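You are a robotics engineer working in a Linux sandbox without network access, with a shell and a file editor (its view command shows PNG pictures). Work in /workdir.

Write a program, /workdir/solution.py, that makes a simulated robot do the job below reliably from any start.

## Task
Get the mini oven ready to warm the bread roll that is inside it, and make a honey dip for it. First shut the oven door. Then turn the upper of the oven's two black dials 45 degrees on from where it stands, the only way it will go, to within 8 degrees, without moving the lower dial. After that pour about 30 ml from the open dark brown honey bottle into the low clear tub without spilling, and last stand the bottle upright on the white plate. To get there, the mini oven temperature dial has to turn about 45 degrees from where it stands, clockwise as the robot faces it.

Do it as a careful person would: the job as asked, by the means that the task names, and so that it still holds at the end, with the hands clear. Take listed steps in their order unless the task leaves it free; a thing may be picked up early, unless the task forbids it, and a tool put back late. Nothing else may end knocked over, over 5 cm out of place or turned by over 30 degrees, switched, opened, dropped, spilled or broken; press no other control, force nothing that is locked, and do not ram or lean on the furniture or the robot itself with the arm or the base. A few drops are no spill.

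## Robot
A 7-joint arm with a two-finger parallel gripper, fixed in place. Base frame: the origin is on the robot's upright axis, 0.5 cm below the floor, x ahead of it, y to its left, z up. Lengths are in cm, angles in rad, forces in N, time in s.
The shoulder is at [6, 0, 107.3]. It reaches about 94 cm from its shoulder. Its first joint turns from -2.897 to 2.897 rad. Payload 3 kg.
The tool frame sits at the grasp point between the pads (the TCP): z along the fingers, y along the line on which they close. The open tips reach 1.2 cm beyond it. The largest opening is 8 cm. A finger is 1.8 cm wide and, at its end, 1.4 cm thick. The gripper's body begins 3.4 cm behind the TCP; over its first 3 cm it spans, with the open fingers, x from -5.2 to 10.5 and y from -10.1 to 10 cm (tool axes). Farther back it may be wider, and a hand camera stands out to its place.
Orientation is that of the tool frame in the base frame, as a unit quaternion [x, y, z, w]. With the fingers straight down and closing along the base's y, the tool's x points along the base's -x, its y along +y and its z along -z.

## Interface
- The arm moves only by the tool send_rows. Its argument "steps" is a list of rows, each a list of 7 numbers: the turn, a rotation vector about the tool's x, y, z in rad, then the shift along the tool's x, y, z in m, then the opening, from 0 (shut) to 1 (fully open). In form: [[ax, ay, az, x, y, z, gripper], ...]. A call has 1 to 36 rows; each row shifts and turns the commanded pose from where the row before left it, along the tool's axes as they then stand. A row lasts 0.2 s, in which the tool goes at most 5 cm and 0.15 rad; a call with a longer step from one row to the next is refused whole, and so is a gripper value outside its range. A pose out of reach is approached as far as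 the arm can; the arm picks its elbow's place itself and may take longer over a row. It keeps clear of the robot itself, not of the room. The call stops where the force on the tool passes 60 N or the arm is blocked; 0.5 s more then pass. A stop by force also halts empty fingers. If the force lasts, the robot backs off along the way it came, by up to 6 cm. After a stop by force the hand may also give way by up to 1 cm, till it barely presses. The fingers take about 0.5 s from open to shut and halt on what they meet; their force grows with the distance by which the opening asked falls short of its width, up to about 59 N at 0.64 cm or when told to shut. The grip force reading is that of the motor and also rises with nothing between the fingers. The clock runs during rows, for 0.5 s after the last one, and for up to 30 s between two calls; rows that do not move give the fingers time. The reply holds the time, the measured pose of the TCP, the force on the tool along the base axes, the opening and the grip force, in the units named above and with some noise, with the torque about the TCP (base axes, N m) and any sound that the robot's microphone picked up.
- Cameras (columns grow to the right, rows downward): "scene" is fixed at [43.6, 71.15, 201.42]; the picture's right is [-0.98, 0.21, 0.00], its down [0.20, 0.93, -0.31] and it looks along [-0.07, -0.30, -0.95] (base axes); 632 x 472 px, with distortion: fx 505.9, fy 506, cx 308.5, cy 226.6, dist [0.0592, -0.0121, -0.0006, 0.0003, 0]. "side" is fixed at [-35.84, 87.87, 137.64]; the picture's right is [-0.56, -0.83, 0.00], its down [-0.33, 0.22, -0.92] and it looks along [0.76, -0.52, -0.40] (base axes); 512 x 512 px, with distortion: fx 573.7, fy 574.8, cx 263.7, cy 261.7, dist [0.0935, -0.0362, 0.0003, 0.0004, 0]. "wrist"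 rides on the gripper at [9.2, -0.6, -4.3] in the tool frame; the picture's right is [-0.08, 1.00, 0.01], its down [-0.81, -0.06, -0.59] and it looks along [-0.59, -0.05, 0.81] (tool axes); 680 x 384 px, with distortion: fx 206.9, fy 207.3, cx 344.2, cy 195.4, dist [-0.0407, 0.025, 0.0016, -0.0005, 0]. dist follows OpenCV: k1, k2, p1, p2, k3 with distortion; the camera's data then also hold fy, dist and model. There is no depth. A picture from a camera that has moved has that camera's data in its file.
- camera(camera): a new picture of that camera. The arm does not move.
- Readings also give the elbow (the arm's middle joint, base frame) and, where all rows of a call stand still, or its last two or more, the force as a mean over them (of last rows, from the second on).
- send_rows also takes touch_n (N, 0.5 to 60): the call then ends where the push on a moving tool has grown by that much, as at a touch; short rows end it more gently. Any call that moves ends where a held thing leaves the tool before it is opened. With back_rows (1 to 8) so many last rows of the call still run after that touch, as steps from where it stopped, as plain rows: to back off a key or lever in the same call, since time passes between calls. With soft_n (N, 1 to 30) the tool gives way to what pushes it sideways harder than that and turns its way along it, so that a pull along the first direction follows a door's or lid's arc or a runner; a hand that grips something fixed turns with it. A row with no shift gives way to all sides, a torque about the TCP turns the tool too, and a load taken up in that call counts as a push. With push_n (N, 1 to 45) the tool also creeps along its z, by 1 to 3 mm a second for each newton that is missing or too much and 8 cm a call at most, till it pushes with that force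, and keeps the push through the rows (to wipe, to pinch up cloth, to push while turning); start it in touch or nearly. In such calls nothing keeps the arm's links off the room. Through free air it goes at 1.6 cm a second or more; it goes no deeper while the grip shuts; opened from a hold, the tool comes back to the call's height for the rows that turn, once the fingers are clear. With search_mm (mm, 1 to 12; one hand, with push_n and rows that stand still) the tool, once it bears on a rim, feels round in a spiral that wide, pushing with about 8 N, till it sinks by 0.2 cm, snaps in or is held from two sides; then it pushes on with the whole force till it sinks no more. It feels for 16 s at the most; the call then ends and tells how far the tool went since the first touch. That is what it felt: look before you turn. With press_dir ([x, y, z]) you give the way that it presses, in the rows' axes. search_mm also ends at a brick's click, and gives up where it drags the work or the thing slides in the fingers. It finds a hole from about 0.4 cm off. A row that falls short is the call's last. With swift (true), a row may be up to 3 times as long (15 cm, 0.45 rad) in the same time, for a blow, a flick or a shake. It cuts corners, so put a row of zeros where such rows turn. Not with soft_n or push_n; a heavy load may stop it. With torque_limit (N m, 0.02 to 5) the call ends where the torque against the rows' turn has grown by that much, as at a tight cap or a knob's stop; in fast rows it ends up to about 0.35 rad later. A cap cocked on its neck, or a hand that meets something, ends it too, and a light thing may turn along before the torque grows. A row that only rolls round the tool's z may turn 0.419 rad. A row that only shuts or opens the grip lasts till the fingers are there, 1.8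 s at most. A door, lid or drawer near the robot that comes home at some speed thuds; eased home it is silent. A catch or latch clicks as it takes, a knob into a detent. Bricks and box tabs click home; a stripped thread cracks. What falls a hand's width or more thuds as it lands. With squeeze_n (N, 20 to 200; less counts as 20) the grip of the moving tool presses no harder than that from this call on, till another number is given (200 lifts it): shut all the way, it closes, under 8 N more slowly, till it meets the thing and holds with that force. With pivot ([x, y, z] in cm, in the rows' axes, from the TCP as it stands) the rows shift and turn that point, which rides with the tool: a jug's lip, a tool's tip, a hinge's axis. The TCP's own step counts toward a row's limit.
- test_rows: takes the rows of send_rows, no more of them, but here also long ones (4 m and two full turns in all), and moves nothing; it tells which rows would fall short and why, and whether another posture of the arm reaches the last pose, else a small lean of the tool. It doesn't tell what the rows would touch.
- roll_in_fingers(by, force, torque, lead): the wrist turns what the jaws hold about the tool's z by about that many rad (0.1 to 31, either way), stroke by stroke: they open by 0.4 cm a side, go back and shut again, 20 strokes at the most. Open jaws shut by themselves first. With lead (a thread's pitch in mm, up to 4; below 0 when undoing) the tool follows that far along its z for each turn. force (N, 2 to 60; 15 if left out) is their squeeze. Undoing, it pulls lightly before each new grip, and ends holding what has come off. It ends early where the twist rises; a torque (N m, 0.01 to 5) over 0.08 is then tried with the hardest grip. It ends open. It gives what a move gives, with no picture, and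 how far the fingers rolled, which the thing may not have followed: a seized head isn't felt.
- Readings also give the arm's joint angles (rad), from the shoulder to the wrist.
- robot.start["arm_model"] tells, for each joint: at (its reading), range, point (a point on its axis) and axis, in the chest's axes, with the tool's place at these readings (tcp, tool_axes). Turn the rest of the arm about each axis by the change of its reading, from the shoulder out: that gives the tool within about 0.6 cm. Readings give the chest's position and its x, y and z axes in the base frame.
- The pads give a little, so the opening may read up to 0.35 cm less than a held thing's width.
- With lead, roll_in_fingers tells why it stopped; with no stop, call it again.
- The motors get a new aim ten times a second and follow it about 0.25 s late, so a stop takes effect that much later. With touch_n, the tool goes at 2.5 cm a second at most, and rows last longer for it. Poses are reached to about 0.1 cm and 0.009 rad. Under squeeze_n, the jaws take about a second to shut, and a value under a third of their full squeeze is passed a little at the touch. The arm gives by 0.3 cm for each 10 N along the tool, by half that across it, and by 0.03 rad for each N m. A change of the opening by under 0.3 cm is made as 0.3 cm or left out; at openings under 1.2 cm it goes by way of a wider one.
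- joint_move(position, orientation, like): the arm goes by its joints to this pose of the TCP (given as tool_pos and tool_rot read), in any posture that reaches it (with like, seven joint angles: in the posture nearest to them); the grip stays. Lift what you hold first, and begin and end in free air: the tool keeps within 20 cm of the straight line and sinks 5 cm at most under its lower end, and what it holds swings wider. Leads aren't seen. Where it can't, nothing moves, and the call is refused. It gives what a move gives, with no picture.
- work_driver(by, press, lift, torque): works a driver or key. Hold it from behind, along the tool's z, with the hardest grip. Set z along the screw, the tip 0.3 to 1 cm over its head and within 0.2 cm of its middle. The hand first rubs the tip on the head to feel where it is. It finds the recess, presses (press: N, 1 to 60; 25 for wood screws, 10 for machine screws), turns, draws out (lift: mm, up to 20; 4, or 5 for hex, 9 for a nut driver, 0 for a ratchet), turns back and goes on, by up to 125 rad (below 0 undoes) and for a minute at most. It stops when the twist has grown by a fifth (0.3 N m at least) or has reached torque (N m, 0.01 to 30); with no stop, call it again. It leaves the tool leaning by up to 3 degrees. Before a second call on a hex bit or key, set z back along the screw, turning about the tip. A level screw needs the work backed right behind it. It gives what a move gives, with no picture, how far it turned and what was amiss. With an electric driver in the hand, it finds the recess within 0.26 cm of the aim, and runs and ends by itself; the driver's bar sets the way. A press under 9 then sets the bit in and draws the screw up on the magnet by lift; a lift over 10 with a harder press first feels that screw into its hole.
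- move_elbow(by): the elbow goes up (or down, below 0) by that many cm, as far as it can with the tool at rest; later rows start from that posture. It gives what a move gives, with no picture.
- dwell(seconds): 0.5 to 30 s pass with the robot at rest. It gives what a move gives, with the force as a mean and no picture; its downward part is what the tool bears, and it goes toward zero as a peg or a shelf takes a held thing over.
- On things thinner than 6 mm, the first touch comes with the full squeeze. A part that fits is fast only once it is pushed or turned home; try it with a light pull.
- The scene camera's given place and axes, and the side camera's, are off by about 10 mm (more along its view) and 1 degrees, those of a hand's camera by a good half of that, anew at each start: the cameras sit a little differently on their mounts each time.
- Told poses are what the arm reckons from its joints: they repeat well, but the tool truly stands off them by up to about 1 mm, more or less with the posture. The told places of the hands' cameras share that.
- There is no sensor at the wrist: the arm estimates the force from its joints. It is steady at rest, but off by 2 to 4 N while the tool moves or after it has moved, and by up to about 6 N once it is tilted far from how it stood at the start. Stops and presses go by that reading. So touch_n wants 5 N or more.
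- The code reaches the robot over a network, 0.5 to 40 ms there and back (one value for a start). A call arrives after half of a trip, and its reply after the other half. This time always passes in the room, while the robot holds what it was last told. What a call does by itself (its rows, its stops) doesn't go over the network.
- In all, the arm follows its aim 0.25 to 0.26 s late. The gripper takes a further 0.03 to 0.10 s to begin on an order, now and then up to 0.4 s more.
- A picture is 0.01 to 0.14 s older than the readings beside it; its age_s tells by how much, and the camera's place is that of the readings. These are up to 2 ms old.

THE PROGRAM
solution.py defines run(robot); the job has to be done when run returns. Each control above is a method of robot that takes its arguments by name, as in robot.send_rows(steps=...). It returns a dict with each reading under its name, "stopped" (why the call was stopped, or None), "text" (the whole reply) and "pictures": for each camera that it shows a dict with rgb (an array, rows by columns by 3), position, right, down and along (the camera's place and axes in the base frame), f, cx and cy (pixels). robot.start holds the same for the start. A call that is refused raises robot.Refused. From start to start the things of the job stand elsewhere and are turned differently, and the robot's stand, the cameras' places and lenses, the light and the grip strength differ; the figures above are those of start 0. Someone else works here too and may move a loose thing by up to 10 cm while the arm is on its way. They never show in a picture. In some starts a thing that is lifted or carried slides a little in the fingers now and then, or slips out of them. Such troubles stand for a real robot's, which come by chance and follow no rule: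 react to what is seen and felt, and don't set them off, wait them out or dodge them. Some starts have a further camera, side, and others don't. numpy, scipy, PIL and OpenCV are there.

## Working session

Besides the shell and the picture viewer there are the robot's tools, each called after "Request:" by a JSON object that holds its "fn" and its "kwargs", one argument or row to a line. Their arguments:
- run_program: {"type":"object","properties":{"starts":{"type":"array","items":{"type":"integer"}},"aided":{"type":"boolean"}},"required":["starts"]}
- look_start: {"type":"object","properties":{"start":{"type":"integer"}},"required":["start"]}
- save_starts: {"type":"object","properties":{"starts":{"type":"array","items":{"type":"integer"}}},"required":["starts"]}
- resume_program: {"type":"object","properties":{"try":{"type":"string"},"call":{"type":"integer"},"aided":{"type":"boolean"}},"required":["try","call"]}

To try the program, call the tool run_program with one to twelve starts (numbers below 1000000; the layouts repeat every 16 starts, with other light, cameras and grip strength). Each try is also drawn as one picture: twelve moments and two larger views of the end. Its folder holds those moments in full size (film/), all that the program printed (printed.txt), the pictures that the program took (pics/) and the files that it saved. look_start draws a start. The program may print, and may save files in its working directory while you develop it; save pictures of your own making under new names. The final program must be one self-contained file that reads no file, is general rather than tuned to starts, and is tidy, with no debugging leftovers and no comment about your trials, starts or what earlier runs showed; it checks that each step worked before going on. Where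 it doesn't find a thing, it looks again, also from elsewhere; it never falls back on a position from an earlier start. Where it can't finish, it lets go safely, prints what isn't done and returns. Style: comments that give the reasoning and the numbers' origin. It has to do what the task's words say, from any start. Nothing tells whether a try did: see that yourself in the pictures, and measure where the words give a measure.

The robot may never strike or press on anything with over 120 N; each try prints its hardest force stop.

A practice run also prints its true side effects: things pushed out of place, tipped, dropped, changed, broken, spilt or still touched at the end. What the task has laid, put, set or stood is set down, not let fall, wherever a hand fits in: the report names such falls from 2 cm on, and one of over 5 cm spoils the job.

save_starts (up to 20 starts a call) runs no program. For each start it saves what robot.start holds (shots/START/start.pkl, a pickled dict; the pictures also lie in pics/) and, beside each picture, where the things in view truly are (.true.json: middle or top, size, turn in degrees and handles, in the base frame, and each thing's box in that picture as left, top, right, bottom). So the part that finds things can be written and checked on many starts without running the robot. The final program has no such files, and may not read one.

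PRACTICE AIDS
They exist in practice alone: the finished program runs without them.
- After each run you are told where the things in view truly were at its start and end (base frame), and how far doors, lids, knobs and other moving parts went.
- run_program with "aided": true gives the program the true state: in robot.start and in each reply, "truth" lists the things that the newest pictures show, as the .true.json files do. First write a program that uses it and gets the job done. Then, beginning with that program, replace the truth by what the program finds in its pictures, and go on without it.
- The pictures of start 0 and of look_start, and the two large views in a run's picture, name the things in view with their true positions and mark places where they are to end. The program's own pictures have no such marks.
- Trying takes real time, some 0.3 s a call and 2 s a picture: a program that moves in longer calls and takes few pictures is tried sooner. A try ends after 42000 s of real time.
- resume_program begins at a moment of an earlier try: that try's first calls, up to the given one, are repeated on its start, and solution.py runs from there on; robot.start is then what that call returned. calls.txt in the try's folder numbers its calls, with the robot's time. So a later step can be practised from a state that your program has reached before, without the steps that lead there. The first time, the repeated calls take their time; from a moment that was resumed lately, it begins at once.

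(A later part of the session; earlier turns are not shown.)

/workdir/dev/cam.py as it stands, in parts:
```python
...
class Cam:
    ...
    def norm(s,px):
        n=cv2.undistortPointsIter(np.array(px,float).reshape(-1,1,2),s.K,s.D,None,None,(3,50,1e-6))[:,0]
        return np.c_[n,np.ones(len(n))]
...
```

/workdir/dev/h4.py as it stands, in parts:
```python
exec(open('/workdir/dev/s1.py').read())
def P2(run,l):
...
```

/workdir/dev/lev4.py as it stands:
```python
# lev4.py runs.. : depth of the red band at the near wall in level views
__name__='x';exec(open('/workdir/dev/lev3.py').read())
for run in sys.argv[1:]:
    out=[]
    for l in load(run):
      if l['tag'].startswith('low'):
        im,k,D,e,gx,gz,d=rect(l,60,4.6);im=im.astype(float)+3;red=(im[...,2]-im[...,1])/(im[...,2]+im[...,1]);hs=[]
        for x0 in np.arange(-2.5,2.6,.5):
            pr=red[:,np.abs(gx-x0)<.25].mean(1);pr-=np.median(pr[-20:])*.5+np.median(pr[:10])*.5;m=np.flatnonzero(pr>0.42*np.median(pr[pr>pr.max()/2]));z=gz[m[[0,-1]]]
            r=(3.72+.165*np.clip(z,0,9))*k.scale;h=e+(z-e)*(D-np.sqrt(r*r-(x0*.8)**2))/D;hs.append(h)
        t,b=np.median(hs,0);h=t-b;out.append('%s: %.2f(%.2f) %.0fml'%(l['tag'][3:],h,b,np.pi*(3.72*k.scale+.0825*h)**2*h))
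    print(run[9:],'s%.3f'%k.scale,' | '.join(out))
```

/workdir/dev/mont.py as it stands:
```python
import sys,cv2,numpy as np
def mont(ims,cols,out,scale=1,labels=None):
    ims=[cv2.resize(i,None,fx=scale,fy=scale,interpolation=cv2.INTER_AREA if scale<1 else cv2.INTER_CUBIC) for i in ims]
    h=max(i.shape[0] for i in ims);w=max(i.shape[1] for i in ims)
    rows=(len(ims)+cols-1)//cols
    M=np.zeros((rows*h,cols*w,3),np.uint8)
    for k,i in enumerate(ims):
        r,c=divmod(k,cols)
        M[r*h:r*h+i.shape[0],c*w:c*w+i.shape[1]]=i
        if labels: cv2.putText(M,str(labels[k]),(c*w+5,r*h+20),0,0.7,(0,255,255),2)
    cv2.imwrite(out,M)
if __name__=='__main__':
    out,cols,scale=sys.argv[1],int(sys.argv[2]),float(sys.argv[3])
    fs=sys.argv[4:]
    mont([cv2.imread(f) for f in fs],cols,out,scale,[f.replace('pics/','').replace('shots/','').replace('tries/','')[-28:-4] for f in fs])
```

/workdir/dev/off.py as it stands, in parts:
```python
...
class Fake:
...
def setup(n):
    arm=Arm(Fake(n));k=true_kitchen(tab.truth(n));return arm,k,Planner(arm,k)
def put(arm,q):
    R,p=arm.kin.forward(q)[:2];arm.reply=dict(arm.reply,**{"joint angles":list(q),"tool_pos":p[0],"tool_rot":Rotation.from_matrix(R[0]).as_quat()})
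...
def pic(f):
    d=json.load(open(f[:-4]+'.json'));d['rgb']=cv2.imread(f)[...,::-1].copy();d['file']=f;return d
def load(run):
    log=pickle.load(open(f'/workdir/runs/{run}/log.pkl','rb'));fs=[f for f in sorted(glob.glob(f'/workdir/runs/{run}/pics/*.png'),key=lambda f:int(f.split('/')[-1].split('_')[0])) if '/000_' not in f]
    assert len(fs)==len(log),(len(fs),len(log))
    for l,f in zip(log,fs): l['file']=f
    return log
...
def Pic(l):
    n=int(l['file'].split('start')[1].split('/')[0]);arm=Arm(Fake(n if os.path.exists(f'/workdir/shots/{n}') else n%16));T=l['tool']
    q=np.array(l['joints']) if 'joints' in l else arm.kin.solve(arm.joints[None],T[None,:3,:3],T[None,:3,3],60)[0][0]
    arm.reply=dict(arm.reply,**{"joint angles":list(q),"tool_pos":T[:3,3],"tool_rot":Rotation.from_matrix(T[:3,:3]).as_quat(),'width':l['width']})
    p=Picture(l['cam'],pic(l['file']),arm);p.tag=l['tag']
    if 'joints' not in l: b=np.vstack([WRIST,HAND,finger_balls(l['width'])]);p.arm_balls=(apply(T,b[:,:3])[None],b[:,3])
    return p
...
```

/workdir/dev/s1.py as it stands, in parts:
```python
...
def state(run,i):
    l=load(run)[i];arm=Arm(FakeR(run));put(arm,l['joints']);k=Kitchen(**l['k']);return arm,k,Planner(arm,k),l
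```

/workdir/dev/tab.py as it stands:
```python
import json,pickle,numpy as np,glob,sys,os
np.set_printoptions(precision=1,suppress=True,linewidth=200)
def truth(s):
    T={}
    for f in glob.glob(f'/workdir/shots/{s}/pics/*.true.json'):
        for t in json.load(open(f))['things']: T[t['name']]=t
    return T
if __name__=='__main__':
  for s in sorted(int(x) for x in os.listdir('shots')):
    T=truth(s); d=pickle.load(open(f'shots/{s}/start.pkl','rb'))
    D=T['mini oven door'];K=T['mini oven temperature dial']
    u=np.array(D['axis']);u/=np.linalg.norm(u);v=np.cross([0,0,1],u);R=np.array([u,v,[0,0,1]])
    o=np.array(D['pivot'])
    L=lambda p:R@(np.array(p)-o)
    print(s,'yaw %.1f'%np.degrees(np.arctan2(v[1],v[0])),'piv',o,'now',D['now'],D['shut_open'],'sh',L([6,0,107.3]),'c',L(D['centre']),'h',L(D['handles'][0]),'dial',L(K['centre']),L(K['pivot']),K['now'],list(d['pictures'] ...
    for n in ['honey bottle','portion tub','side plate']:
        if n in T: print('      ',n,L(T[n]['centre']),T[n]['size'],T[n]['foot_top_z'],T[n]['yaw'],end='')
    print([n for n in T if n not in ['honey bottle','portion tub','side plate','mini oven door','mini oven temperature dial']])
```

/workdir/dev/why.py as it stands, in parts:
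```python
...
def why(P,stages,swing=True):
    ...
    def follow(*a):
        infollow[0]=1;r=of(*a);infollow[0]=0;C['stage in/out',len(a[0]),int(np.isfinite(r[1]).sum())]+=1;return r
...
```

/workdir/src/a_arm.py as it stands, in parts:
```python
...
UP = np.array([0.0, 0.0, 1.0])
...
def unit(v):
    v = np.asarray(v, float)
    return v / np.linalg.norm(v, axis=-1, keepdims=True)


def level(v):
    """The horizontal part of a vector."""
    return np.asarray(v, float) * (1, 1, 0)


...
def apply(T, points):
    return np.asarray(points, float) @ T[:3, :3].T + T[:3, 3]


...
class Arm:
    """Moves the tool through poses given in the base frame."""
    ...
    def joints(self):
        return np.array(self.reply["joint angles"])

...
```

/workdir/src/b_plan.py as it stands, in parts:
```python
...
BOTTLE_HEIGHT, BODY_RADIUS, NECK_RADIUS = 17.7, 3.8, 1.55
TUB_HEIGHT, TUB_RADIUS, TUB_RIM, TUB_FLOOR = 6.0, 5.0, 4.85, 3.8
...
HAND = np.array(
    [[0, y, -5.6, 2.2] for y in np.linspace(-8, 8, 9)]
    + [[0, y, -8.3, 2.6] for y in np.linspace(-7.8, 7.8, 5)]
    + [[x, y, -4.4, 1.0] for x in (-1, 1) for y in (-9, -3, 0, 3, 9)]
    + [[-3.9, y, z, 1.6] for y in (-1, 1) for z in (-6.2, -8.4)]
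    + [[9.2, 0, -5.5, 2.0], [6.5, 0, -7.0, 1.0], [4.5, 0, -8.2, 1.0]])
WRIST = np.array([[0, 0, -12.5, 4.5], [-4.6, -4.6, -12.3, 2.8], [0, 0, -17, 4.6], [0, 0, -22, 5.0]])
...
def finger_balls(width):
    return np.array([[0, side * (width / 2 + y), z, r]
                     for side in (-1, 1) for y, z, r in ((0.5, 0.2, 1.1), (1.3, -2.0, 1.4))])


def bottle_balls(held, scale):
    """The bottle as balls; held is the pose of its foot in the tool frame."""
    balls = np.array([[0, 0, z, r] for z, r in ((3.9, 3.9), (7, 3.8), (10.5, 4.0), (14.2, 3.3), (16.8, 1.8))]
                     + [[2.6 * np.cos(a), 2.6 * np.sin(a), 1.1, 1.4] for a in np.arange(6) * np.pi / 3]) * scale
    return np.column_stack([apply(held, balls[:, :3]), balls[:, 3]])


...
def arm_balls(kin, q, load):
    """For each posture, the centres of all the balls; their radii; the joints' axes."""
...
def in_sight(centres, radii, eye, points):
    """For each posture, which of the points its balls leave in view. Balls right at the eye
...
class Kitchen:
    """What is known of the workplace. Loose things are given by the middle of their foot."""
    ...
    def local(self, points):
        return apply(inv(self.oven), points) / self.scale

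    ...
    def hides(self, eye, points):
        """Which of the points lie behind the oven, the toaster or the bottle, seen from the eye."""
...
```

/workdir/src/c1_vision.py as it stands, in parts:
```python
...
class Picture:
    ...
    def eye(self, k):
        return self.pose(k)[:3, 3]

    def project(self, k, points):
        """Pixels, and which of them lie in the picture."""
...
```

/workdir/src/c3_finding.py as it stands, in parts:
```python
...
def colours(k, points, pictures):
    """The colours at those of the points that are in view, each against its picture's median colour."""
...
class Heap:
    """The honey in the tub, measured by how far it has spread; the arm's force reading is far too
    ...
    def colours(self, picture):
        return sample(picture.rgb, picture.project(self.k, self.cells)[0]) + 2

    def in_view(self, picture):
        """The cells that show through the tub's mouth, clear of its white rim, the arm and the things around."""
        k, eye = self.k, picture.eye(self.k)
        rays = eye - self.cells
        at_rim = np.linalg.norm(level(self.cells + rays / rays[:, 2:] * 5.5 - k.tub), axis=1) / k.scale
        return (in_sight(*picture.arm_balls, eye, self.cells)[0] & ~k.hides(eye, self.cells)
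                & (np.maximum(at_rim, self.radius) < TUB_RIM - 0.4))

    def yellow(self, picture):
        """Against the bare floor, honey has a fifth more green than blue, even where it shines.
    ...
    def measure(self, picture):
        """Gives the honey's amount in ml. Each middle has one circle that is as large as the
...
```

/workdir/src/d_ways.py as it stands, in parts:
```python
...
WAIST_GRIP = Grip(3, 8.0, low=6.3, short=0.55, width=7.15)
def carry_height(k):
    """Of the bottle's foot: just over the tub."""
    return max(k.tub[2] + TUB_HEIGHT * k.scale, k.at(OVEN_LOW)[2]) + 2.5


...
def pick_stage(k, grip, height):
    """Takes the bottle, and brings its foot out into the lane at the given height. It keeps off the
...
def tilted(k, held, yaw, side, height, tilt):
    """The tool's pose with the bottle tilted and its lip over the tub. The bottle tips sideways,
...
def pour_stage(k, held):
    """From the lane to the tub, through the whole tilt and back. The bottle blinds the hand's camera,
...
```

```bash
cd /workdir && cat dev/off.py; cat > dev/dose3.py <<'E'
# dose3.py step runs.. : scene crops during dosing in logged runs, with the measure's masks
exec(open('/workdir/dev/off.py').read())
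def PicL(l):
    p=Pic(l);arm=Arm(Fake(0));p.arm_balls=arm_balls(arm.kin,l['joints'],np.vstack([finger_balls(l['width']),bottle_balls(l['held'],l['k']['scale'])]))[:2];return p
ims=[];names=[]
for run in sys.argv[2:]:
    L=load(run);I=[i for i,l in enumerate(L) if l['tag'].startswith('dose')];k=Kitchen(**L[I[0]]['k']);h=Heap(k,PicL(L[I[0]-1]))
    J=[i for i in I if not L[i]['tag'].endswith(' 0.0')];S=eval('J[%s]'%sys.argv[1])
    for i in J:
        p=PicL(L[i]);h.measure(p)
        if i not in S: continue
        x,y=p.project(k,k.tub+1*UP)[0].astype(int);im=cv2.resize(pic(L[i]['file'])['rgb'][y-32:y+32,x-32:x+32,::-1],(192,192),interpolation=cv2.INTER_CUBIC)
        n=round(len(h.cells)**.5);px=((p.project(k,h.cells)[0]-(x-32,y-32)+.5)*3).reshape(n,n,2)
        for m,c in((h.in_view(p),(255,0,0)),):
            for cn in cv2.findContours(m.reshape(n,n).astype(np.uint8),cv2.RETR_LIST,cv2.CHAIN_APPROX_NONE)[0]: cv2.polylines(im,[px[cn[:,0,1],cn[:,0,0]].astype(np.int32)],True,c)
        ims.append(im);names.append('%s %s %.1f'%(run[9:],L[i]['tag'].split()[1],h.ml))
mont(ims,8,'viz/a.png',1,names)
E
python3 dev/dose3.py -24: 021_start226; python3 dev/lev3.py low0 021_start226 021_start224 021_start225 021_start230 021_start231 021_start235 021_start237 021_start220 021_start99;  python3 dev/lev4.py 021_start226 021_start224 021_start225 021_start230 021_start231 021_start235 021_start237 021_start220 021_start99
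```

```text
# offline harness: loads src + e4 helpers
import sys,glob,pickle,time
sys.path.insert(0,'/workdir/dev')
for f in sorted(glob.glob('/workdir/src/*.py')): exec(compile(open(f).read(),f,'exec'))
import tab
np.set_printoptions(precision=2, suppress=True, linewidth=200)
def true_kitchen(tr):
    D=tr["mini oven door"];u = unit(D["axis"]);f = lambda t: np.array([*t["centre"][:2], t["foot_top_z"][0]])
    k=Kitchen(np.array(D["pivot"]),np.arctan2(u[1],u[0]), tr["side plate"]["size"][0] / 20, D['now'], f(tr["honey bottle"]), f(tr["portion tub"]), f(tr["side plate"]))
    k.toaster=k.at([43.3,16.2,k.local(k.tub)[2]]);return k
class Fake:
    def __init__(s,n): s.start=pickle.load(open(f'/workdir/shots/{n}/start.pkl','rb'))
def setup(n):
    arm=Arm(Fake(n));k=true_kitchen(tab.truth(n));return arm,k,Planner(arm,k)
def put(arm,q):
    R,p=arm.kin.forward(q)[:2];arm.reply=dict(arm.reply,**{"joint angles":list(q),"tool_pos":p[0],"tool_rot":Rotation.from_matrix(R[0]).as_quat()})
from mont import mont
def proj(p,X):
    T=pose(aim(p['along'],p['right']),p['position']);K=np.array([[p['f'],0,p['cx']],[0,p['fy'],p['cy']],[0,0,1]])
    return cv2.projectPoints(apply(inv(T),np.atleast_2d(X)),np.zeros(3),np.zeros(3),K,np.array(p['dist'],float))[0][:,0]
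import json
def pic(f):
    d=json.load(open(f[:-4]+'.json'));d['rgb']=cv2.imread(f)[...,::-1].copy();d['file']=f;return d
def load(run):
    log=pickle.load(open(f'/workdir/runs/{run}/log.pkl','rb'));fs=[f for f in sorted(glob.glob(f'/workdir/runs/{run}/pics/*.png'),key=lambda f:int(f.split('/')[-1].split('_')[0])) if '/000_' not in f]
    assert len(fs)==len(log),(len(fs),len(log))
    for l,f in zip(log,fs): l['file']=f
    return log
RUNS=['010_start1','010_start3','010_start7']+['011_start%d'%i for i in (2,4,5,6,8,9,10,11,13,14,15)]
def Pic(l):
    n=int(l['file'].split('start')[1].split('/')[0]);arm=Arm(Fake(n if os.path.exists(f'/workdir/shots/{n}') else n%16));T=l['tool']
    q=np.array(l['joints']) if 'joints' in l else arm.kin.solve(arm.joints[None],T[None,:3,:3],T[None,:3,3],60)[0][0]
    arm.reply=dict(arm.reply,**{"joint angles":list(q),"tool_pos":T[:3,3],"tool_rot":Rotation.from_matrix(T[:3,:3]).as_quat(),'width':l['width']})
    p=Picture(l['cam'],pic(l['file']),arm);p.tag=l['tag']
    if 'joints' not in l: b=np.vstack([WRIST,HAND,finger_balls(l['width'])]);p.arm_balls=(apply(T,b[:,:3])[None],b[:,3])
    return p
import os
def first(log,tag,cam='wrist'):
    return next((l for l in log if l['tag']==tag and l['cam']==cam),None)
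def draw(k,p,outlines,z=2,reach=3,gamma=.7):
    im=cv2.resize((255*(p.rgb[...,::-1]/255)**gamma).astype(np.uint8),None,fx=z,fy=z,interpolation=cv2.INTER_CUBIC)
    for o in outlines:
        O=o(k,p);i,px,n,c=p.edges(k,O,reach);m=p.project(k,O[i,:3])[0]
        for a,b,w in zip(m,px,c): cv2.circle(im,tuple(((a+.5)*z-.5).round().astype(int).tolist()),1,(0,255,0) if w>.4 and np.linalg.norm(a-b)<1.3 else (0,0,255),-1)
    return imTraceback (most recent call last):
  File "/workdir/dev/lev4.py", line 12, in <module>
    print(run[9:],'s%.3f'%k.scale,' | '.join(out))
                          ^
NameError: name 'k' is not defined
```

View /workdir/viz/a.png

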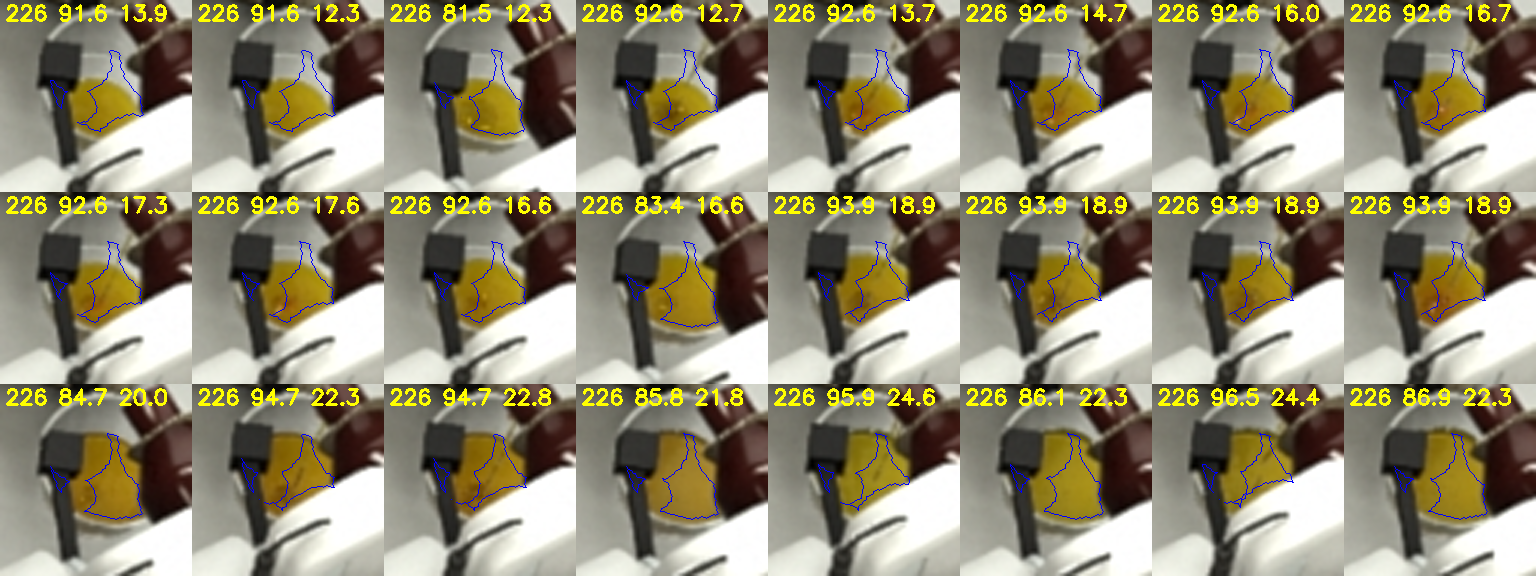

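View /workdir/viz/b.png

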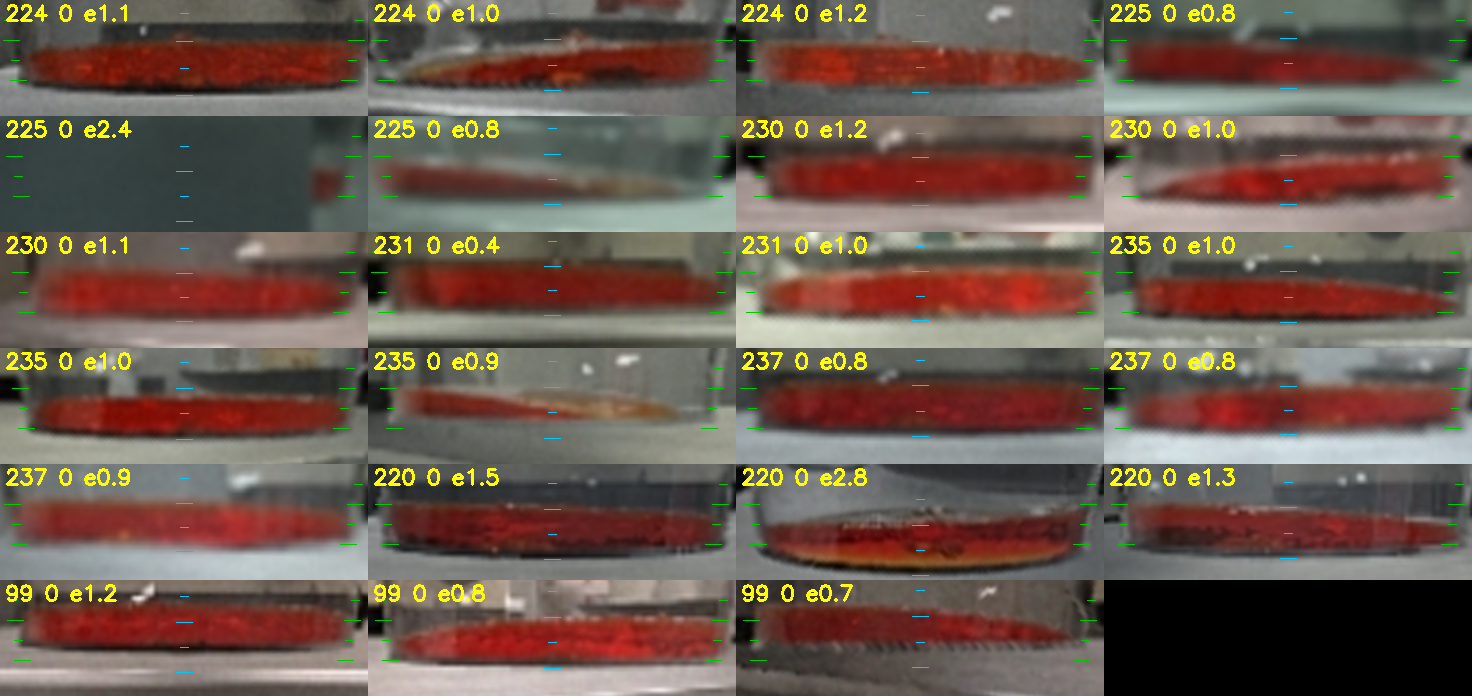

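```bash
cd /workdir; python3 dev/lev4.py 021_start224 021_start225 021_start230 021_start231 021_start235 021_start237 021_start220 021_start99; for r in 224 225 230 231 235 237 220 99; do echo == $r; grep "^onward (\|^nod" runs/021_start$r/dev.txt | grep -v "0.0: 0.0 0.0 0.0 0.0$"; done
```

```text
224 s1.030 0: 0.84(0.14) 40ml | 0: 0.68(0.15) 32ml | 0: 0.76(0.16) 36ml
225 s1.011 0: 0.68(0.13) 31ml | 0: 0.81(2.59) 37ml | 0: 0.48(0.14) 22ml
230 s0.975 0: 0.93(0.16) 40ml | 0: 0.73(0.08) 31ml | 0: 0.90(0.11) 39ml
231 s1.032 0: 0.84(0.19) 40ml | 0: 0.85(0.14) 41ml
235 s0.976 0: 0.74(0.10) 32ml | 0: 0.71(0.10) 30ml | 0: 0.44(0.36) 19ml
237 s1.024 0: 0.91(0.15) 43ml | 0: 0.81(0.15) 38ml | 0: 0.83(0.17) 39ml
220 s1.004 0: 0.83(0.20) 38ml | 0: 0.80(0.24) 36ml | 0: 0.74(0.19) 34ml
99 s1.007 0: 0.85(0.48) 39ml | 0: 0.77(0.16) 35ml | 0: 0.62(0.50) 28ml
== 224
onward (-30, -1, 18) 0.5
nod 84.9 0.0: 0.9 1.0 0.9 1.0
nod 87.0 2.1: 3.4 4.5 5.8 7.2 8.6 10.1 12.1 13.4 15.6 16.8 17.4 17.4 17.4 17.8
nod 87.7 21.2: 21.2 21.4 22.8
== 225
onward (-90, -1, 18) 0.5
nod 86.9 0.0: 1.6 2.2 2.4 2.6 2.6
nod 88.5 4.0: 4.0 3.9 3.9 8.2 10.1 12.6 15.7 17.5 19.3 19.3 19.3 19.3
nod 88.9 24.1: 25.0 26.3
== 230
onward (-30, -1, 18) 0.5
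nod 86.6 0.0: 1.1 1.6 2.1 2.2 2.2 2.2
nod 88.3 3.0: 4.0 5.3 6.9 8.2 9.6 10.6 11.1 11.1 11.1
nod 89.8 14.0: 14.8 16.0 16.8 19.3 20.6 22.4 24.1
== 231
onward (-60, -1, 18) 0.5
nod 88.2 0.0: 1.0 1.5 1.6 1.6 1.6
nod 90.1 2.8: 3.0 3.0 5.3 7.7 9.4 10.9 12.4 14.2 15.4 15.4 15.4 15.4
nod 91.2 20.5: 20.7 21.5 22.5
== 235
onward (-90, -1, 18) 0.5
nod 86.6 0.0: 0.7 0.9 0.9 0.9
nod 88.2 1.9: 3.0 3.6 4.0 4.0 4.0
nod 89.6 6.7: 7.2 9.2 10.7 12.7 15.0 17.3 19.2 21.4 23.6
== 237
onward (-45, -1, 18) 0.5
nod 86.4 0.5: 1.3 1.7 1.9 1.9 1.9
nod 88.3 3.5: 3.6 3.9 6.7 8.5 10.3 12.2 12.2 12.2 12.0
nod 89.6 16.4: 16.2 17.3 19.8 21.8 23.2
== 220
onward (-60, -1, 18) 0.5
nod 90.0 0.0: 0.4 0.9 0.7 0.7
nod 91.2 2.3: 2.4 2.4 2.3 2.3
nod 93.0 8.2: 10.0 11.6 13.4 14.8 16.6 18.6 20.0 21.9 23.7
== 99
onward (-45, -1, 18) 0.5
nod 85.5 0.0: 1.1 1.3 1.5 1.5
nod 86.9 3.5: 4.2 4.2 5.0 4.6
nod 88.5 7.7: 10.3 12.1 15.3 17.0 18.7 20.2 21.9 23.4
```

```bash
cd /workdir; cat > dev/h7.py <<'E'
exec(open('/workdir/dev/off.py').read())
from multiprocessing import Pool
def PicL(l):
    p=Pic(l);arm=Arm(Fake(0));p.arm_balls=arm_balls(arm.kin,l['joints'],np.vstack([finger_balls(l['width']),bottle_balls(l['held'],l['k']['scale'])]))[:2];return p
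def one(run):
    L=load(run);I=[i for i,l in enumerate(L) if l['tag'].startswith('dose')]
    if not I: return None
    k=Kitchen(**L[I[0]]['k']);p0=PicL(L[I[0]-1]);h=Heap(k,p0);F=[]
    for i in I:
        p=PicL(L[i]);h.measure(p);eye=p.eye(k);rays=eye-h.cells
        at_rim=np.linalg.norm(level(h.cells+rays/rays[:,2:]*5.5-k.tub),axis=1)/k.scale
        F.append(dict(tilt=float(L[i]['tag'].split()[1]),ml=h.ml,seen=h.in_view(p),yellow=h.yellow(p),col=(h.colours(p)/h.bare).astype(np.float16),mouth=(np.maximum(at_rim,h.radius)<TUB_RIM-.4)&~h.k.hides(eye,h.cells),B=L[i]['tool']@L[i]['held']))
    B=F[-2]['B'];t=unit(level(B[:3,2]));y=unit(level(B[:3,1]));c=h.cells[h.distances[h.agreement.argmax()].argmin()]
    lip=apply(B,[0,0,BOTTLE_HEIGHT*k.scale]);fl=h.radius<3.7
    way=[l for l in open(f'runs/{run}/dev.txt') if l.startswith('onward (')][0][7:].strip()
    print(run,'L%d'%(int(run[9:])%16),way,'c-tub %.1f %.1f c-lip %.1f %.1f'%((c-k.tub)@t,(c-k.tub)@y,(c-lip)@t,(c-lip)@y),'vis %.2f mouth %.2f ml %.0f'%(F[-2]['seen'][fl].mean(),F[-2]['mouth'][fl].mean(),h.ml),flush=True)
    return dict(k=dict(vars(k)),F=F,t=t,y=y)
R=[r.split('/')[1] for r in sorted(glob.glob('runs/01[67]_*/log.pkl')+glob.glob('runs/02[01]_*/log.pkl'))]
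D={r:one(r) for r in R};pickle.dump({r:d for r,d in D.items() if d},open('/tmp/h7.pkl','wb'))
E
nproc; time python3 dev/h7.py
```

```text
2Traceback (most recent call last):
  File "/workdir/dev/h7.py", line 19, in <module>
    D={r:one(r) for r in R};pickle.dump({r:d for r,d in D.items() if d},open('/tmp/h7.pkl','wb'))
         ~~~^^^
  File "/workdir/dev/h7.py", line 15, in one
    way=[l for l in open(f'runs/{run}/dev.txt') if l.startswith('onward (')][0][7:].strip()
        ~~~~~~~~~~~~~~~~~~~~~~~~~~~~~~~~~~~~~~~~~~~~~~~~~~~~~~~~~~~~~~~~~~~~^^^
IndexError: list index out of range

real	0m1.585s
user	0m1.400s
sys	0m0.207s
```

```bash
cd /workdir; sed -i "s/way=\[l for l in open(f'runs\/{run}\/dev.txt') if l.startswith('onward (')\]\[0\]\[7:\].strip()/way='yaw %d side %d h %.0f'%(round(np.degrees(np.arctan2(-y@k.oven[:3,0],y@k.oven[:3,1]))\/15)*15,np.sign(np.cross(t,y)[2]),lip[2]-k.tub[2]-1.5)/" dev/h7.py; time python3 dev/h7.py
```

```text
016_start100 L4 yaw -90 side -1 h 18 c-tub -1.0 -0.2 c-lip -0.6 0.1 vis 0.98 mouth 0.98 ml 36
016_start101 L5 yaw -75 side -1 h 18 c-tub -1.4 0.7 c-lip -1.3 0.4 vis 0.88 mouth 1.00 ml 38
016_start102 L6 yaw -75 side -1 h 18 c-tub -0.6 -0.2 c-lip -0.3 -0.2 vis 0.90 mouth 0.90 ml 31
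016_start104 L8 yaw -45 side -1 h 18 c-tub -0.7 0.4 c-lip -0.4 0.5 vis 0.75 mouth 1.00 ml 32
016_start107 L11 yaw -30 side 1 h 18 c-tub -0.9 -0.1 c-lip -0.7 0.0 vis 0.88 mouth 0.88 ml 28
016_start108 L12 yaw -60 side -1 h 18 c-tub -1.1 -0.9 c-lip -0.3 -0.5 vis 0.74 mouth 0.82 ml 29
016_start110 L14 yaw -60 side -1 h 18 c-tub -1.1 -0.4 c-lip -0.7 -0.3 vis 0.77 mouth 1.00 ml 36
016_start111 L15 yaw -60 side -1 h 18 c-tub -1.1 -0.2 c-lip -0.3 -0.1 vis 0.83 mouth 1.00 ml 35
016_start97 L1 yaw -45 side -1 h 18 c-tub -0.7 -0.1 c-lip -0.4 0.0 vis 0.90 mouth 0.90 ml 31
016_start98 L2 yaw -45 side -1 h 18 c-tub -0.6 0.0 c-lip -0.3 -0.0 vis 0.91 mouth 0.91 ml 33
016_start99 L3 yaw -45 side -1 h 18 c-tub -1.1 -0.0 c-lip -0.9 0.0 vis 0.56 mouth 0.90 ml 36
017_start103 L7 yaw -30 side 1 h 18 c-tub -0.6 -1.3 c-lip -0.4 -0.5 vis 0.63 mouth 0.82 ml 37
017_start112 L0 yaw -45 side -1 h 18 c-tub -0.6 -0.8 c-lip -0.3 -0.1 vis 0.94 mouth 0.94 ml 39
017_start121 L9 yaw -75 side -1 h 18 c-tub -0.8 -0.8 c-lip -0.5 0.0 vis 0.86 mouth 0.87 ml 36
017_start122 L10 yaw -60 side -1 h 18 c-tub -0.6 -1.0 c-lip -0.3 -0.2 vis 0.94 mouth 0.94 ml 34
017_start123 L11 yaw -90 side -1 h 16 c-tub -0.8 -0.8 c-lip -0.5 0.0 vis 0.95 mouth 0.96 ml 34
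017_start124 L12 yaw -15 side 1 h 18 c-tub -1.3 -0.7 c-lip -1.0 -0.0 vis 0.85 mouth 1.00 ml 41
017_start125 L13 yaw -15 side 1 h 18 c-tub -1.2 -0.1 c-lip -1.0 0.7 vis 0.55 mouth 1.00 ml 38
017_start14 L14 yaw -45 side -1 h 18 c-tub -0.8 -1.1 c-lip -0.5 -0.4 vis 0.94 mouth 1.00 ml 37
017_start3 L3 yaw -45 side -1 h 18 c-tub -0.4 0.4 c-lip -0.2 1.2 vis 0.77 mouth 1.00 ml 34
017_start8 L8 yaw -45 side -1 h 18 c-tub -2.7 -0.4 c-lip -2.5 0.3 vis 0.77 mouth 1.00 ml 31
017_start99 L3 yaw -45 side -1 h 18 c-tub -0.9 -0.8 c-lip -0.5 -0.1 vis 0.63 mouth 0.91 ml 34
020_start0 L0 yaw -90 side -1 h 18 c-tub -0.8 -0.8 c-lip -0.2 0.0 vis 0.93 mouth 0.93 ml 17
020_start1 L1 yaw -45 side -1 h 18 c-tub -0.6 -0.8 c-lip -0.0 0.0 vis 0.76 mouth 1.00 ml 37
020_start212 L4 yaw -30 side 1 h 18 c-tub -0.7 -0.8 c-lip -0.1 -0.0 vis 0.97 mouth 0.97 ml 29
020_start213 L5 yaw -60 side -1 h 18 c-tub -0.6 -0.1 c-lip -0.2 0.6 vis 0.84 mouth 0.95 ml 25
020_start216 L8 yaw -45 side -1 h 18 c-tub -0.8 -0.9 c-lip -0.3 0.0 vis 0.73 mouth 0.97 ml 34
020_start217 L9 yaw -45 side -1 h 18 c-tub -0.4 -0.7 c-lip 0.2 0.1 vis 0.91 mouth 0.91 ml 24
020_start218 L10 yaw -90 side -1 h 18 c-tub -1.0 -0.8 c-lip -0.5 -0.0 vis 0.91 mouth 1.00 ml 20
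020_start220 L12 yaw -60 side -1 h 18 c-tub -2.9 -0.3 c-lip -2.4 0.5 vis 0.94 mouth 0.96 ml 34
020_start222 L14 yaw -45 side -1 h 18 c-tub -0.7 -1.0 c-lip -0.2 -0.2 vis 0.77 mouth 0.77 ml 36
020_start223 L15 yaw -15 side 1 h 18 c-tub -0.6 0.0 c-lip -0.1 0.9 vis 0.94 mouth 0.94 ml 20
021_start220 L12 yaw -60 side -1 h 18 c-tub -0.7 -1.1 c-lip -0.4 -0.3 vis 0.93 mouth 0.96 ml 33
021_start224 L0 yaw -30 side -1 h 18 c-tub -0.6 -0.6 c-lip -0.2 0.3 vis 0.93 mouth 0.94 ml 35
021_start225 L1 yaw -90 side -1 h 18 c-tub -0.6 -1.0 c-lip -0.3 -0.2 vis 0.94 mouth 1.00 ml 36
021_start226 L2 yaw -45 side -1 h 18 c-tub -0.8 -0.3 c-lip -0.8 0.5 vis 0.23 mouth 0.80 ml 22
021_start230 L6 yaw -30 side -1 h 18 c-tub -0.6 -1.0 c-lip -0.2 -0.2 vis 0.80 mouth 0.99 ml 31
021_start231 L7 yaw -60 side -1 h 18 c-tub -0.6 -1.0 c-lip -0.3 -0.2 vis 0.88 mouth 0.93 ml 34
021_start235 L11 yaw -90 side -1 h 18 c-tub -0.6 -0.4 c-lip -0.3 0.3 vis 0.95 mouth 1.00 ml 30
021_start237 L13 yaw -45 side -1 h 18 c-tub -0.8 -0.9 c-lip -0.5 -0.0 vis 0.97 mouth 0.98 ml 38
021_start99 L3 yaw -45 side -1 h 18 c-tub -0.6 -0.8 c-lip -0.2 -0.1 vis 0.64 mouth 0.91 ml 30
real	0m55.588s
user	0m50.411s
sys	0m3.073s
```

```bash
cd /workdir; cat dev/s1.py; cat > /tmp/b.py <<'E'
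exec(open('/workdir/dev/off.py').read())
ims=[]
for run in ('021_start226','016_start98','017_start125','021_start99'):
    L=load(run);I=[l for l in L if l['tag'].startswith('dose')];ims.append(cv2.imread(I[-2]['file']));k=Kitchen(**I[-1]['k']);print(run,k.local(pic(I[-2]['file'])['position'])-k.local(k.tub),k.local(k.tub),k.local([6,0,107.3]))
mont([cv2.resize(i,(632,472)) for i in ims],2,'viz/a.png',1)
E
python3 /tmp/b.py
```

```text
exec(open('/workdir/dev/off.py').read());exec(open('/workdir/dev/why.py').read())
class FakeR:
    def __init__(s,run): s.start=pickle.load(open(f'/workdir/runs/{run}/start.pkl','rb'))
def state(run,i):
    l=load(run)[i];arm=Arm(FakeR(run));put(arm,l['joints']);k=Kitchen(**l['k']);return arm,k,Planner(arm,k),l
021_start226 [-10.89 -44.71 112.38] [48.82 -3.65  2.08] [ 33.24 -61.73  21.71]
016_start98 [-34.18   1.6  114.38] [48.79 -3.48  1.91] [ 33.43 -61.75  21.76]
017_start125 [ -7.51 -19.74 115.91] [41.77 -5.65  1.81] [ 36.69 -61.38  19.38]
021_start99 [-26.84 -19.05 111.27] [41.46 -9.9   1.88] [ 27.71 -65.19  21.2 ]
```

View /workdir/viz/a.png

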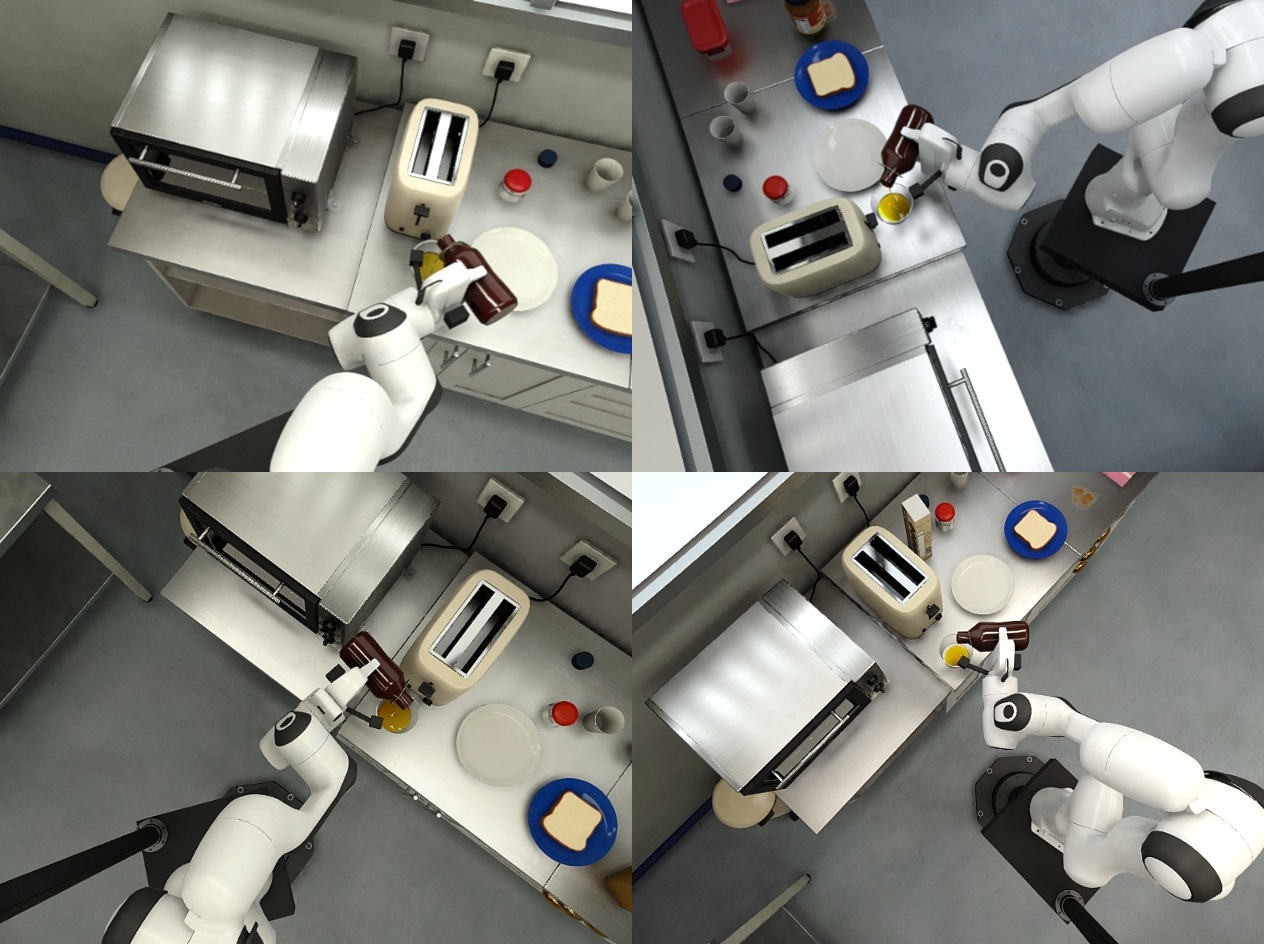

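```bash
cd /workdir && cat dev/why.py; cat > /tmp/c.py <<'E'
exec(open('/workdir/dev/s1.py').read())
run='021_start226';L=load(run);i=[n for n,l in enumerate(L) if l['held'] is not None and l['width']>5][0]
arm,k,P,l=state(run,i-1);held=L[i]['held']
# take the arm to the lane with the bottle
ws,legs=pick_stage(k,WAIST_GRIP,carry_height(k));w=[w for w in ws if w.detail[1]==0][0]
q,c=P.follow(arm.joints[None],np.array([w.poses[1:]]),legs[1:]);print(c);put(arm,q[0])
ways,legs=pour_stage(k,held);W=legs[6].watched
q,c=P.follow(np.tile(q,(len(ways),1)),np.array([w.poses for w in ways]),legs)
b=np.vstack([WRIST,HAND,legs[6].load])
for side in(-1,1):
  for yaw in range(-90,46,15):
    print(side,yaw,' | '.join('%2d v%.2f c%5.1f'%(h,in_sight(apply(tilted(k,held,yaw,side,h,90),b[:,:3])[None],b[:,3],P.eye,W).mean(),next((cc for w,cc in zip(ways,c) if w.detail==(yaw,side,h)),-1)) for h in(12,14,16,18,21,24)))
E
python3 /tmp/c.py
```

```text
# why(P, stages): tally of failure reasons per leg
from collections import Counter
NAMES=["oven","dial","door","counter","toaster","others","plate","tub","bottle"]
def why(P,stages,swing=True):
    C=Counter();orig=P.room;legname={id(l):(i,j) for i,(w,ls) in enumerate(stages) for j,l in enumerate(ls)};infollow=[0]
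    of=P.follow
    def follow(*a):
        infollow[0]=1;r=of(*a);infollow[0]=0;C['stage in/out',len(a[0]),int(np.isfinite(r[1]).sum())]+=1;return r
    def room(q,leg):
        r=orig(q,leg)
        if infollow[0]:
          for i in np.flatnonzero((r<P.LEAST).any(1)):
            if r[i,2]<P.LEAST[2]: j=np.argmin(np.minimum(q[i]-P.kin.low,P.kin.high-q[i]));C[legname[id(leg)],'joint',int(j)]+=1
            elif r[i,1]<P.LEAST[1]: C[legname[id(leg)],'self']+=1
            else:
                b,rad,_=arm_balls(P.kin,q[i:i+1],leg.load);g={n:(P.kitchen.gap(b,[m for m in NAMES if m!=n],leg.door)-rad)[0] for n in NAMES if n not in leg.ignore}
                n=min(g,key=lambda n:g[n].min());j=g[n].argmin();C[legname[id(leg)],n,'link%d'%j if j<10 else 'wrist%d'%(j-10) if j<14 else 'hand' if j<14+len(HAND) else 'load']+=1
        return r
    P.room=room;P.follow=follow;P.search(stages,swing);P.room=orig;P.follow=of
    print('\n   ',C.most_common(9))
[0.34]
-1 -90 12 v0.02 c  inf | 14 v0.01 c 42.7 | 16 v0.00 c 42.2 | 18 v0.00 c 41.8 | 21 v0.01 c -1.0 | 24 v0.02 c -1.0
-1 -75 12 v0.13 c  inf | 14 v0.12 c 34.3 | 16 v0.09 c 35.0 | 18 v0.06 c 37.4 | 21 v0.00 c -1.0 | 24 v0.01 c -1.0
-1 -60 12 v0.29 c  inf | 14 v0.27 c 24.4 | 16 v0.27 c 23.4 | 18 v0.26 c 24.0 | 21 v0.20 c -1.0 | 24 v0.04 c -1.0
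-1 -45 12 v0.33 c  inf | 14 v0.37 c 19.0 | 16 v0.42 c 15.6 | 18 v0.46 c 13.7 | 21 v0.49 c -1.0 | 24 v0.46 c -1.0
-1 -30 12 v0.41 c  inf | 14 v0.47 c  inf | 16 v0.46 c  inf | 18 v0.52 c  inf | 21 v0.62 c -1.0 | 24 v0.74 c -1.0
-1 -15 12 v0.55 c  inf | 14 v0.58 c  inf | 16 v0.57 c  inf | 18 v0.64 c  inf | 21 v0.78 c -1.0 | 24 v0.94 c -1.0
-1 0 12 v0.74 c  inf | 14 v0.75 c  inf | 16 v0.79 c  inf | 18 v0.85 c  inf | 21 v0.94 c -1.0 | 24 v1.00 c -1.0
-1 15 12 v0.91 c  inf | 14 v0.93 c  inf | 16 v0.96 c  inf | 18 v1.00 c  inf | 21 v1.00 c -1.0 | 24 v1.00 c -1.0
-1 30 12 v1.00 c  inf | 14 v1.00 c  inf | 16 v1.00 c  inf | 18 v1.00 c  inf | 21 v1.00 c -1.0 | 24 v1.00 c -1.0
-1 45 12 v1.00 c  inf | 14 v1.00 c  inf | 16 v1.00 c  inf | 18 v1.00 c  inf | 21 v1.00 c -1.0 | 24 v1.00 c -1.0
1 -90 12 v1.00 c  inf | 14 v1.00 c  inf | 16 v1.00 c  inf | 18 v1.00 c  inf | 21 v1.00 c -1.0 | 24 v1.00 c -1.0
1 -75 12 v1.00 c  inf | 14 v1.00 c  inf | 16 v1.00 c  inf | 18 v1.00 c  inf | 21 v1.00 c -1.0 | 24 v1.00 c -1.0
1 -60 12 v1.00 c  inf | 14 v1.00 c  inf | 16 v1.00 c  inf | 18 v1.00 c  inf | 21 v1.00 c -1.0 | 24 v1.00 c -1.0
1 -45 12 v0.94 c  inf | 14 v0.97 c  inf | 16 v0.98 c  inf | 18 v1.00 c  inf | 21 v1.00 c -1.0 | 24 v1.00 c -1.0
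1 -30 12 v0.79 c  inf | 14 v0.79 c  inf | 16 v0.83 c  inf | 18 v0.88 c  inf | 21 v0.97 c -1.0 | 24 v1.00 c -1.0
1 -15 12 v0.59 c  inf | 14 v0.59 c  inf | 16 v0.61 c  inf | 18 v0.68 c  inf | 21 v0.83 c -1.0 | 24 v0.95 c -1.0
1 0 12 v0.41 c  inf | 14 v0.44 c  inf | 16 v0.48 c  inf | 18 v0.51 c  inf | 21 v0.66 c -1.0 | 24 v0.82 c -1.0
1 15 12 v0.34 c  inf | 14 v0.37 c  inf | 16 v0.44 c  inf | 18 v0.52 c  inf | 21 v0.58 c -1.0 | 24 v0.56 c -1.0
1 30 12 v0.29 c  inf | 14 v0.28 c  inf | 16 v0.28 c  inf | 18 v0.27 c  inf | 21 v0.21 c -1.0 | 24 v0.09 c -1.0
1 45 12 v0.17 c  inf | 14 v0.17 c  inf | 16 v0.13 c  inf | 18 v0.09 c  inf | 21 v0.00 c -1.0 | 24 v0.00 c -1.0
```

```bash
cd /workdir && cat >> /tmp/c.py <<'E'
for d in((-30,-1,18),(-15,-1,18),(0,-1,18),(15,-1,18),(30,-1,18),(-45,1,18),(-30,1,18),(-15,1,18),(0,1,18)):
    print(d,end='');why(P,[([w for w in ways if w.detail==d],legs)],False)
E=[]
for n in sorted(int(f.split('/')[1]) for f in glob.glob('shots/*/start.pkl')):
    a,kk,PP=setup(n);e=kk.local(PP.eye)-kk.local(kk.tub);E.append(e[:2]/e[2])
for f in glob.glob('runs/0[12]*/log.pkl'):
    try: l=pickle.load(open(f,'rb'))[-1];kk=Kitchen(**l['k']);e=kk.local(json.load(open(f[:-7]+'pics/000_scene.json'))['position'])-kk.local(kk.tub);E.append(e[:2]/e[2])
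    except Exception as x: pass
E=np.array(E);print(len(E),np.percentile(E,[0,5,25,50,75,95,100],0).T);np.save('/tmp/eyes.npy',E)
E
python3 /tmp/c.py | tail -22; cat dev/p6.py
```

```text
1 30 12 v0.29 c  inf | 14 v0.28 c  inf | 16 v0.28 c  inf | 18 v0.27 c  inf | 21 v0.21 c -1.0 | 24 v0.09 c -1.0
1 45 12 v0.17 c  inf | 14 v0.17 c  inf | 16 v0.13 c  inf | 18 v0.09 c  inf | 21 v0.00 c -1.0 | 24 v0.00 c -1.0
(-30, -1, 18)
    [(((0, 1), 'joint', 4), 1), (('stage in/out', 1, 0), 1)]
(-15, -1, 18)
    [(((0, 1), 'joint', 4), 1), (('stage in/out', 1, 0), 1)]
(0, -1, 18)
    [(((0, 1), 'joint', 4), 1), (('stage in/out', 1, 0), 1)]
(15, -1, 18)
    [(((0, 1), 'joint', 4), 1), (('stage in/out', 1, 0), 1)]
(30, -1, 18)
    [(((0, 1), 'joint', 4), 1), (('stage in/out', 1, 0), 1)]
(-45, 1, 18)
    [(((0, 1), 'toaster', 'load'), 1), (('stage in/out', 1, 0), 1)]
(-30, 1, 18)
    [(((0, 1), 'toaster', 'load'), 1), (('stage in/out', 1, 0), 1)]
(-15, 1, 18)
    [(((0, 1), 'joint', 4), 1), (('stage in/out', 1, 0), 1)]
(0, 1, 18)
    [(((0, 1), 'joint', 4), 1), (('stage in/out', 1, 0), 1)]
85 [[-0.42 -0.35 -0.23 -0.14 -0.02  0.2   0.33]
 [-0.4  -0.26 -0.12 -0.01  0.08  0.17  0.19]]
exec(open('/workdir/dev/off.py').read())
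np.set_printoptions(precision=1);exec(open("/workdir/dev/why.py").read())
def least(P,q,way,legs):
    L=np.array([9,9,9.]);q=q[None]
    orig=P.room
    def room(q,leg):
        nonlocal L
        r=orig(q,leg);L=np.minimum(L,r[0]);return r
    P.room=room;q,c=P.follow(q,np.array([way.poses]),legs);P.room=orig;return q[0],L
def do(name,stagesets,swing=True):
    t=time.time();plans=sorted([p+(st[0][1],) for st in stagesets for p in P.search(st,swing)],key=lambda p:p[0])
    if not plans: print("|",name,"NONE",end=" ");[why(P,st,swing) for st in stagesets];return None
    c,q,w,legs=plans[0];q,L=least(P,q,w,legs);put(arm,q)
    if name[0]!='v' and name not in('park','door'): print('|',name,'%.1f'%L[0],(w.detail[0].pitch,w.detail[1]) if name in('pick','waist') else w.detail,end=' ')
    return w
for n in map(int,sys.argv[1:]):
    arm,k,P=setup(n);print('\n',n,end=' ')
    p=arm.reply['pictures']['wrist'];cam=inv(arm.tool)@pose(aim(p['along'],p['right']),p['position'])
    V=lambda t,d,y,dip:do('view',[[view_stage(k,cam,t,d,y,dip)]])
    V(k.at([30,-5,5]),45,0,80);V(k.tub,30,-10,55);V(k.at([8,-5,8]),38,0,45)
    do('door',[[door_stage(k)]]);k.door=0
    V(k.at(DIAL),24,0,45)
    foot=k.at(PARKING);h=foot[2]+1.5
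    w=do('pick',[[pick_stage(k,g,h),place_stage(k,g.held(k),foot,h)] for g in NECK_GRIPS])
    if w: do('park',[[place_stage(k,w.detail[0].held(k),foot,h)]],False)
    k.bottle=foot
    V(k.at(DIAL),24,0,45)
    do('dial',[[dial_stage(k,45)]])
    V(k.at(DIAL),24,0,45)
    h=carry_height(k);g=WAIST_GRIP;held=g.held(k)
    w=do('waist',[[pick_stage(k,g,h),pour_stage(k,held)]])
    if w:
        q0=arm.joints
        w=do('pour',[[pour_stage(k,held)]],False)
        load=bottle_balls(held,k.scale);q,_=P.follow(q0[None],np.array([w.poses]),[Leg(load,('bottle',))]*7);print('vis',int(100*P.in_sight(q,load,tub_floor(k)).mean()),end=' ')
        do('park',[[place_stage(k,held,foot,h)]],False);V(k.tub,25,-10,70)
        do('pick',[[pick_stage(k,g,h),place_stage(k,g.held(k),k.plate+.5*UP,h)] for g in NECK_GRIPS])
```

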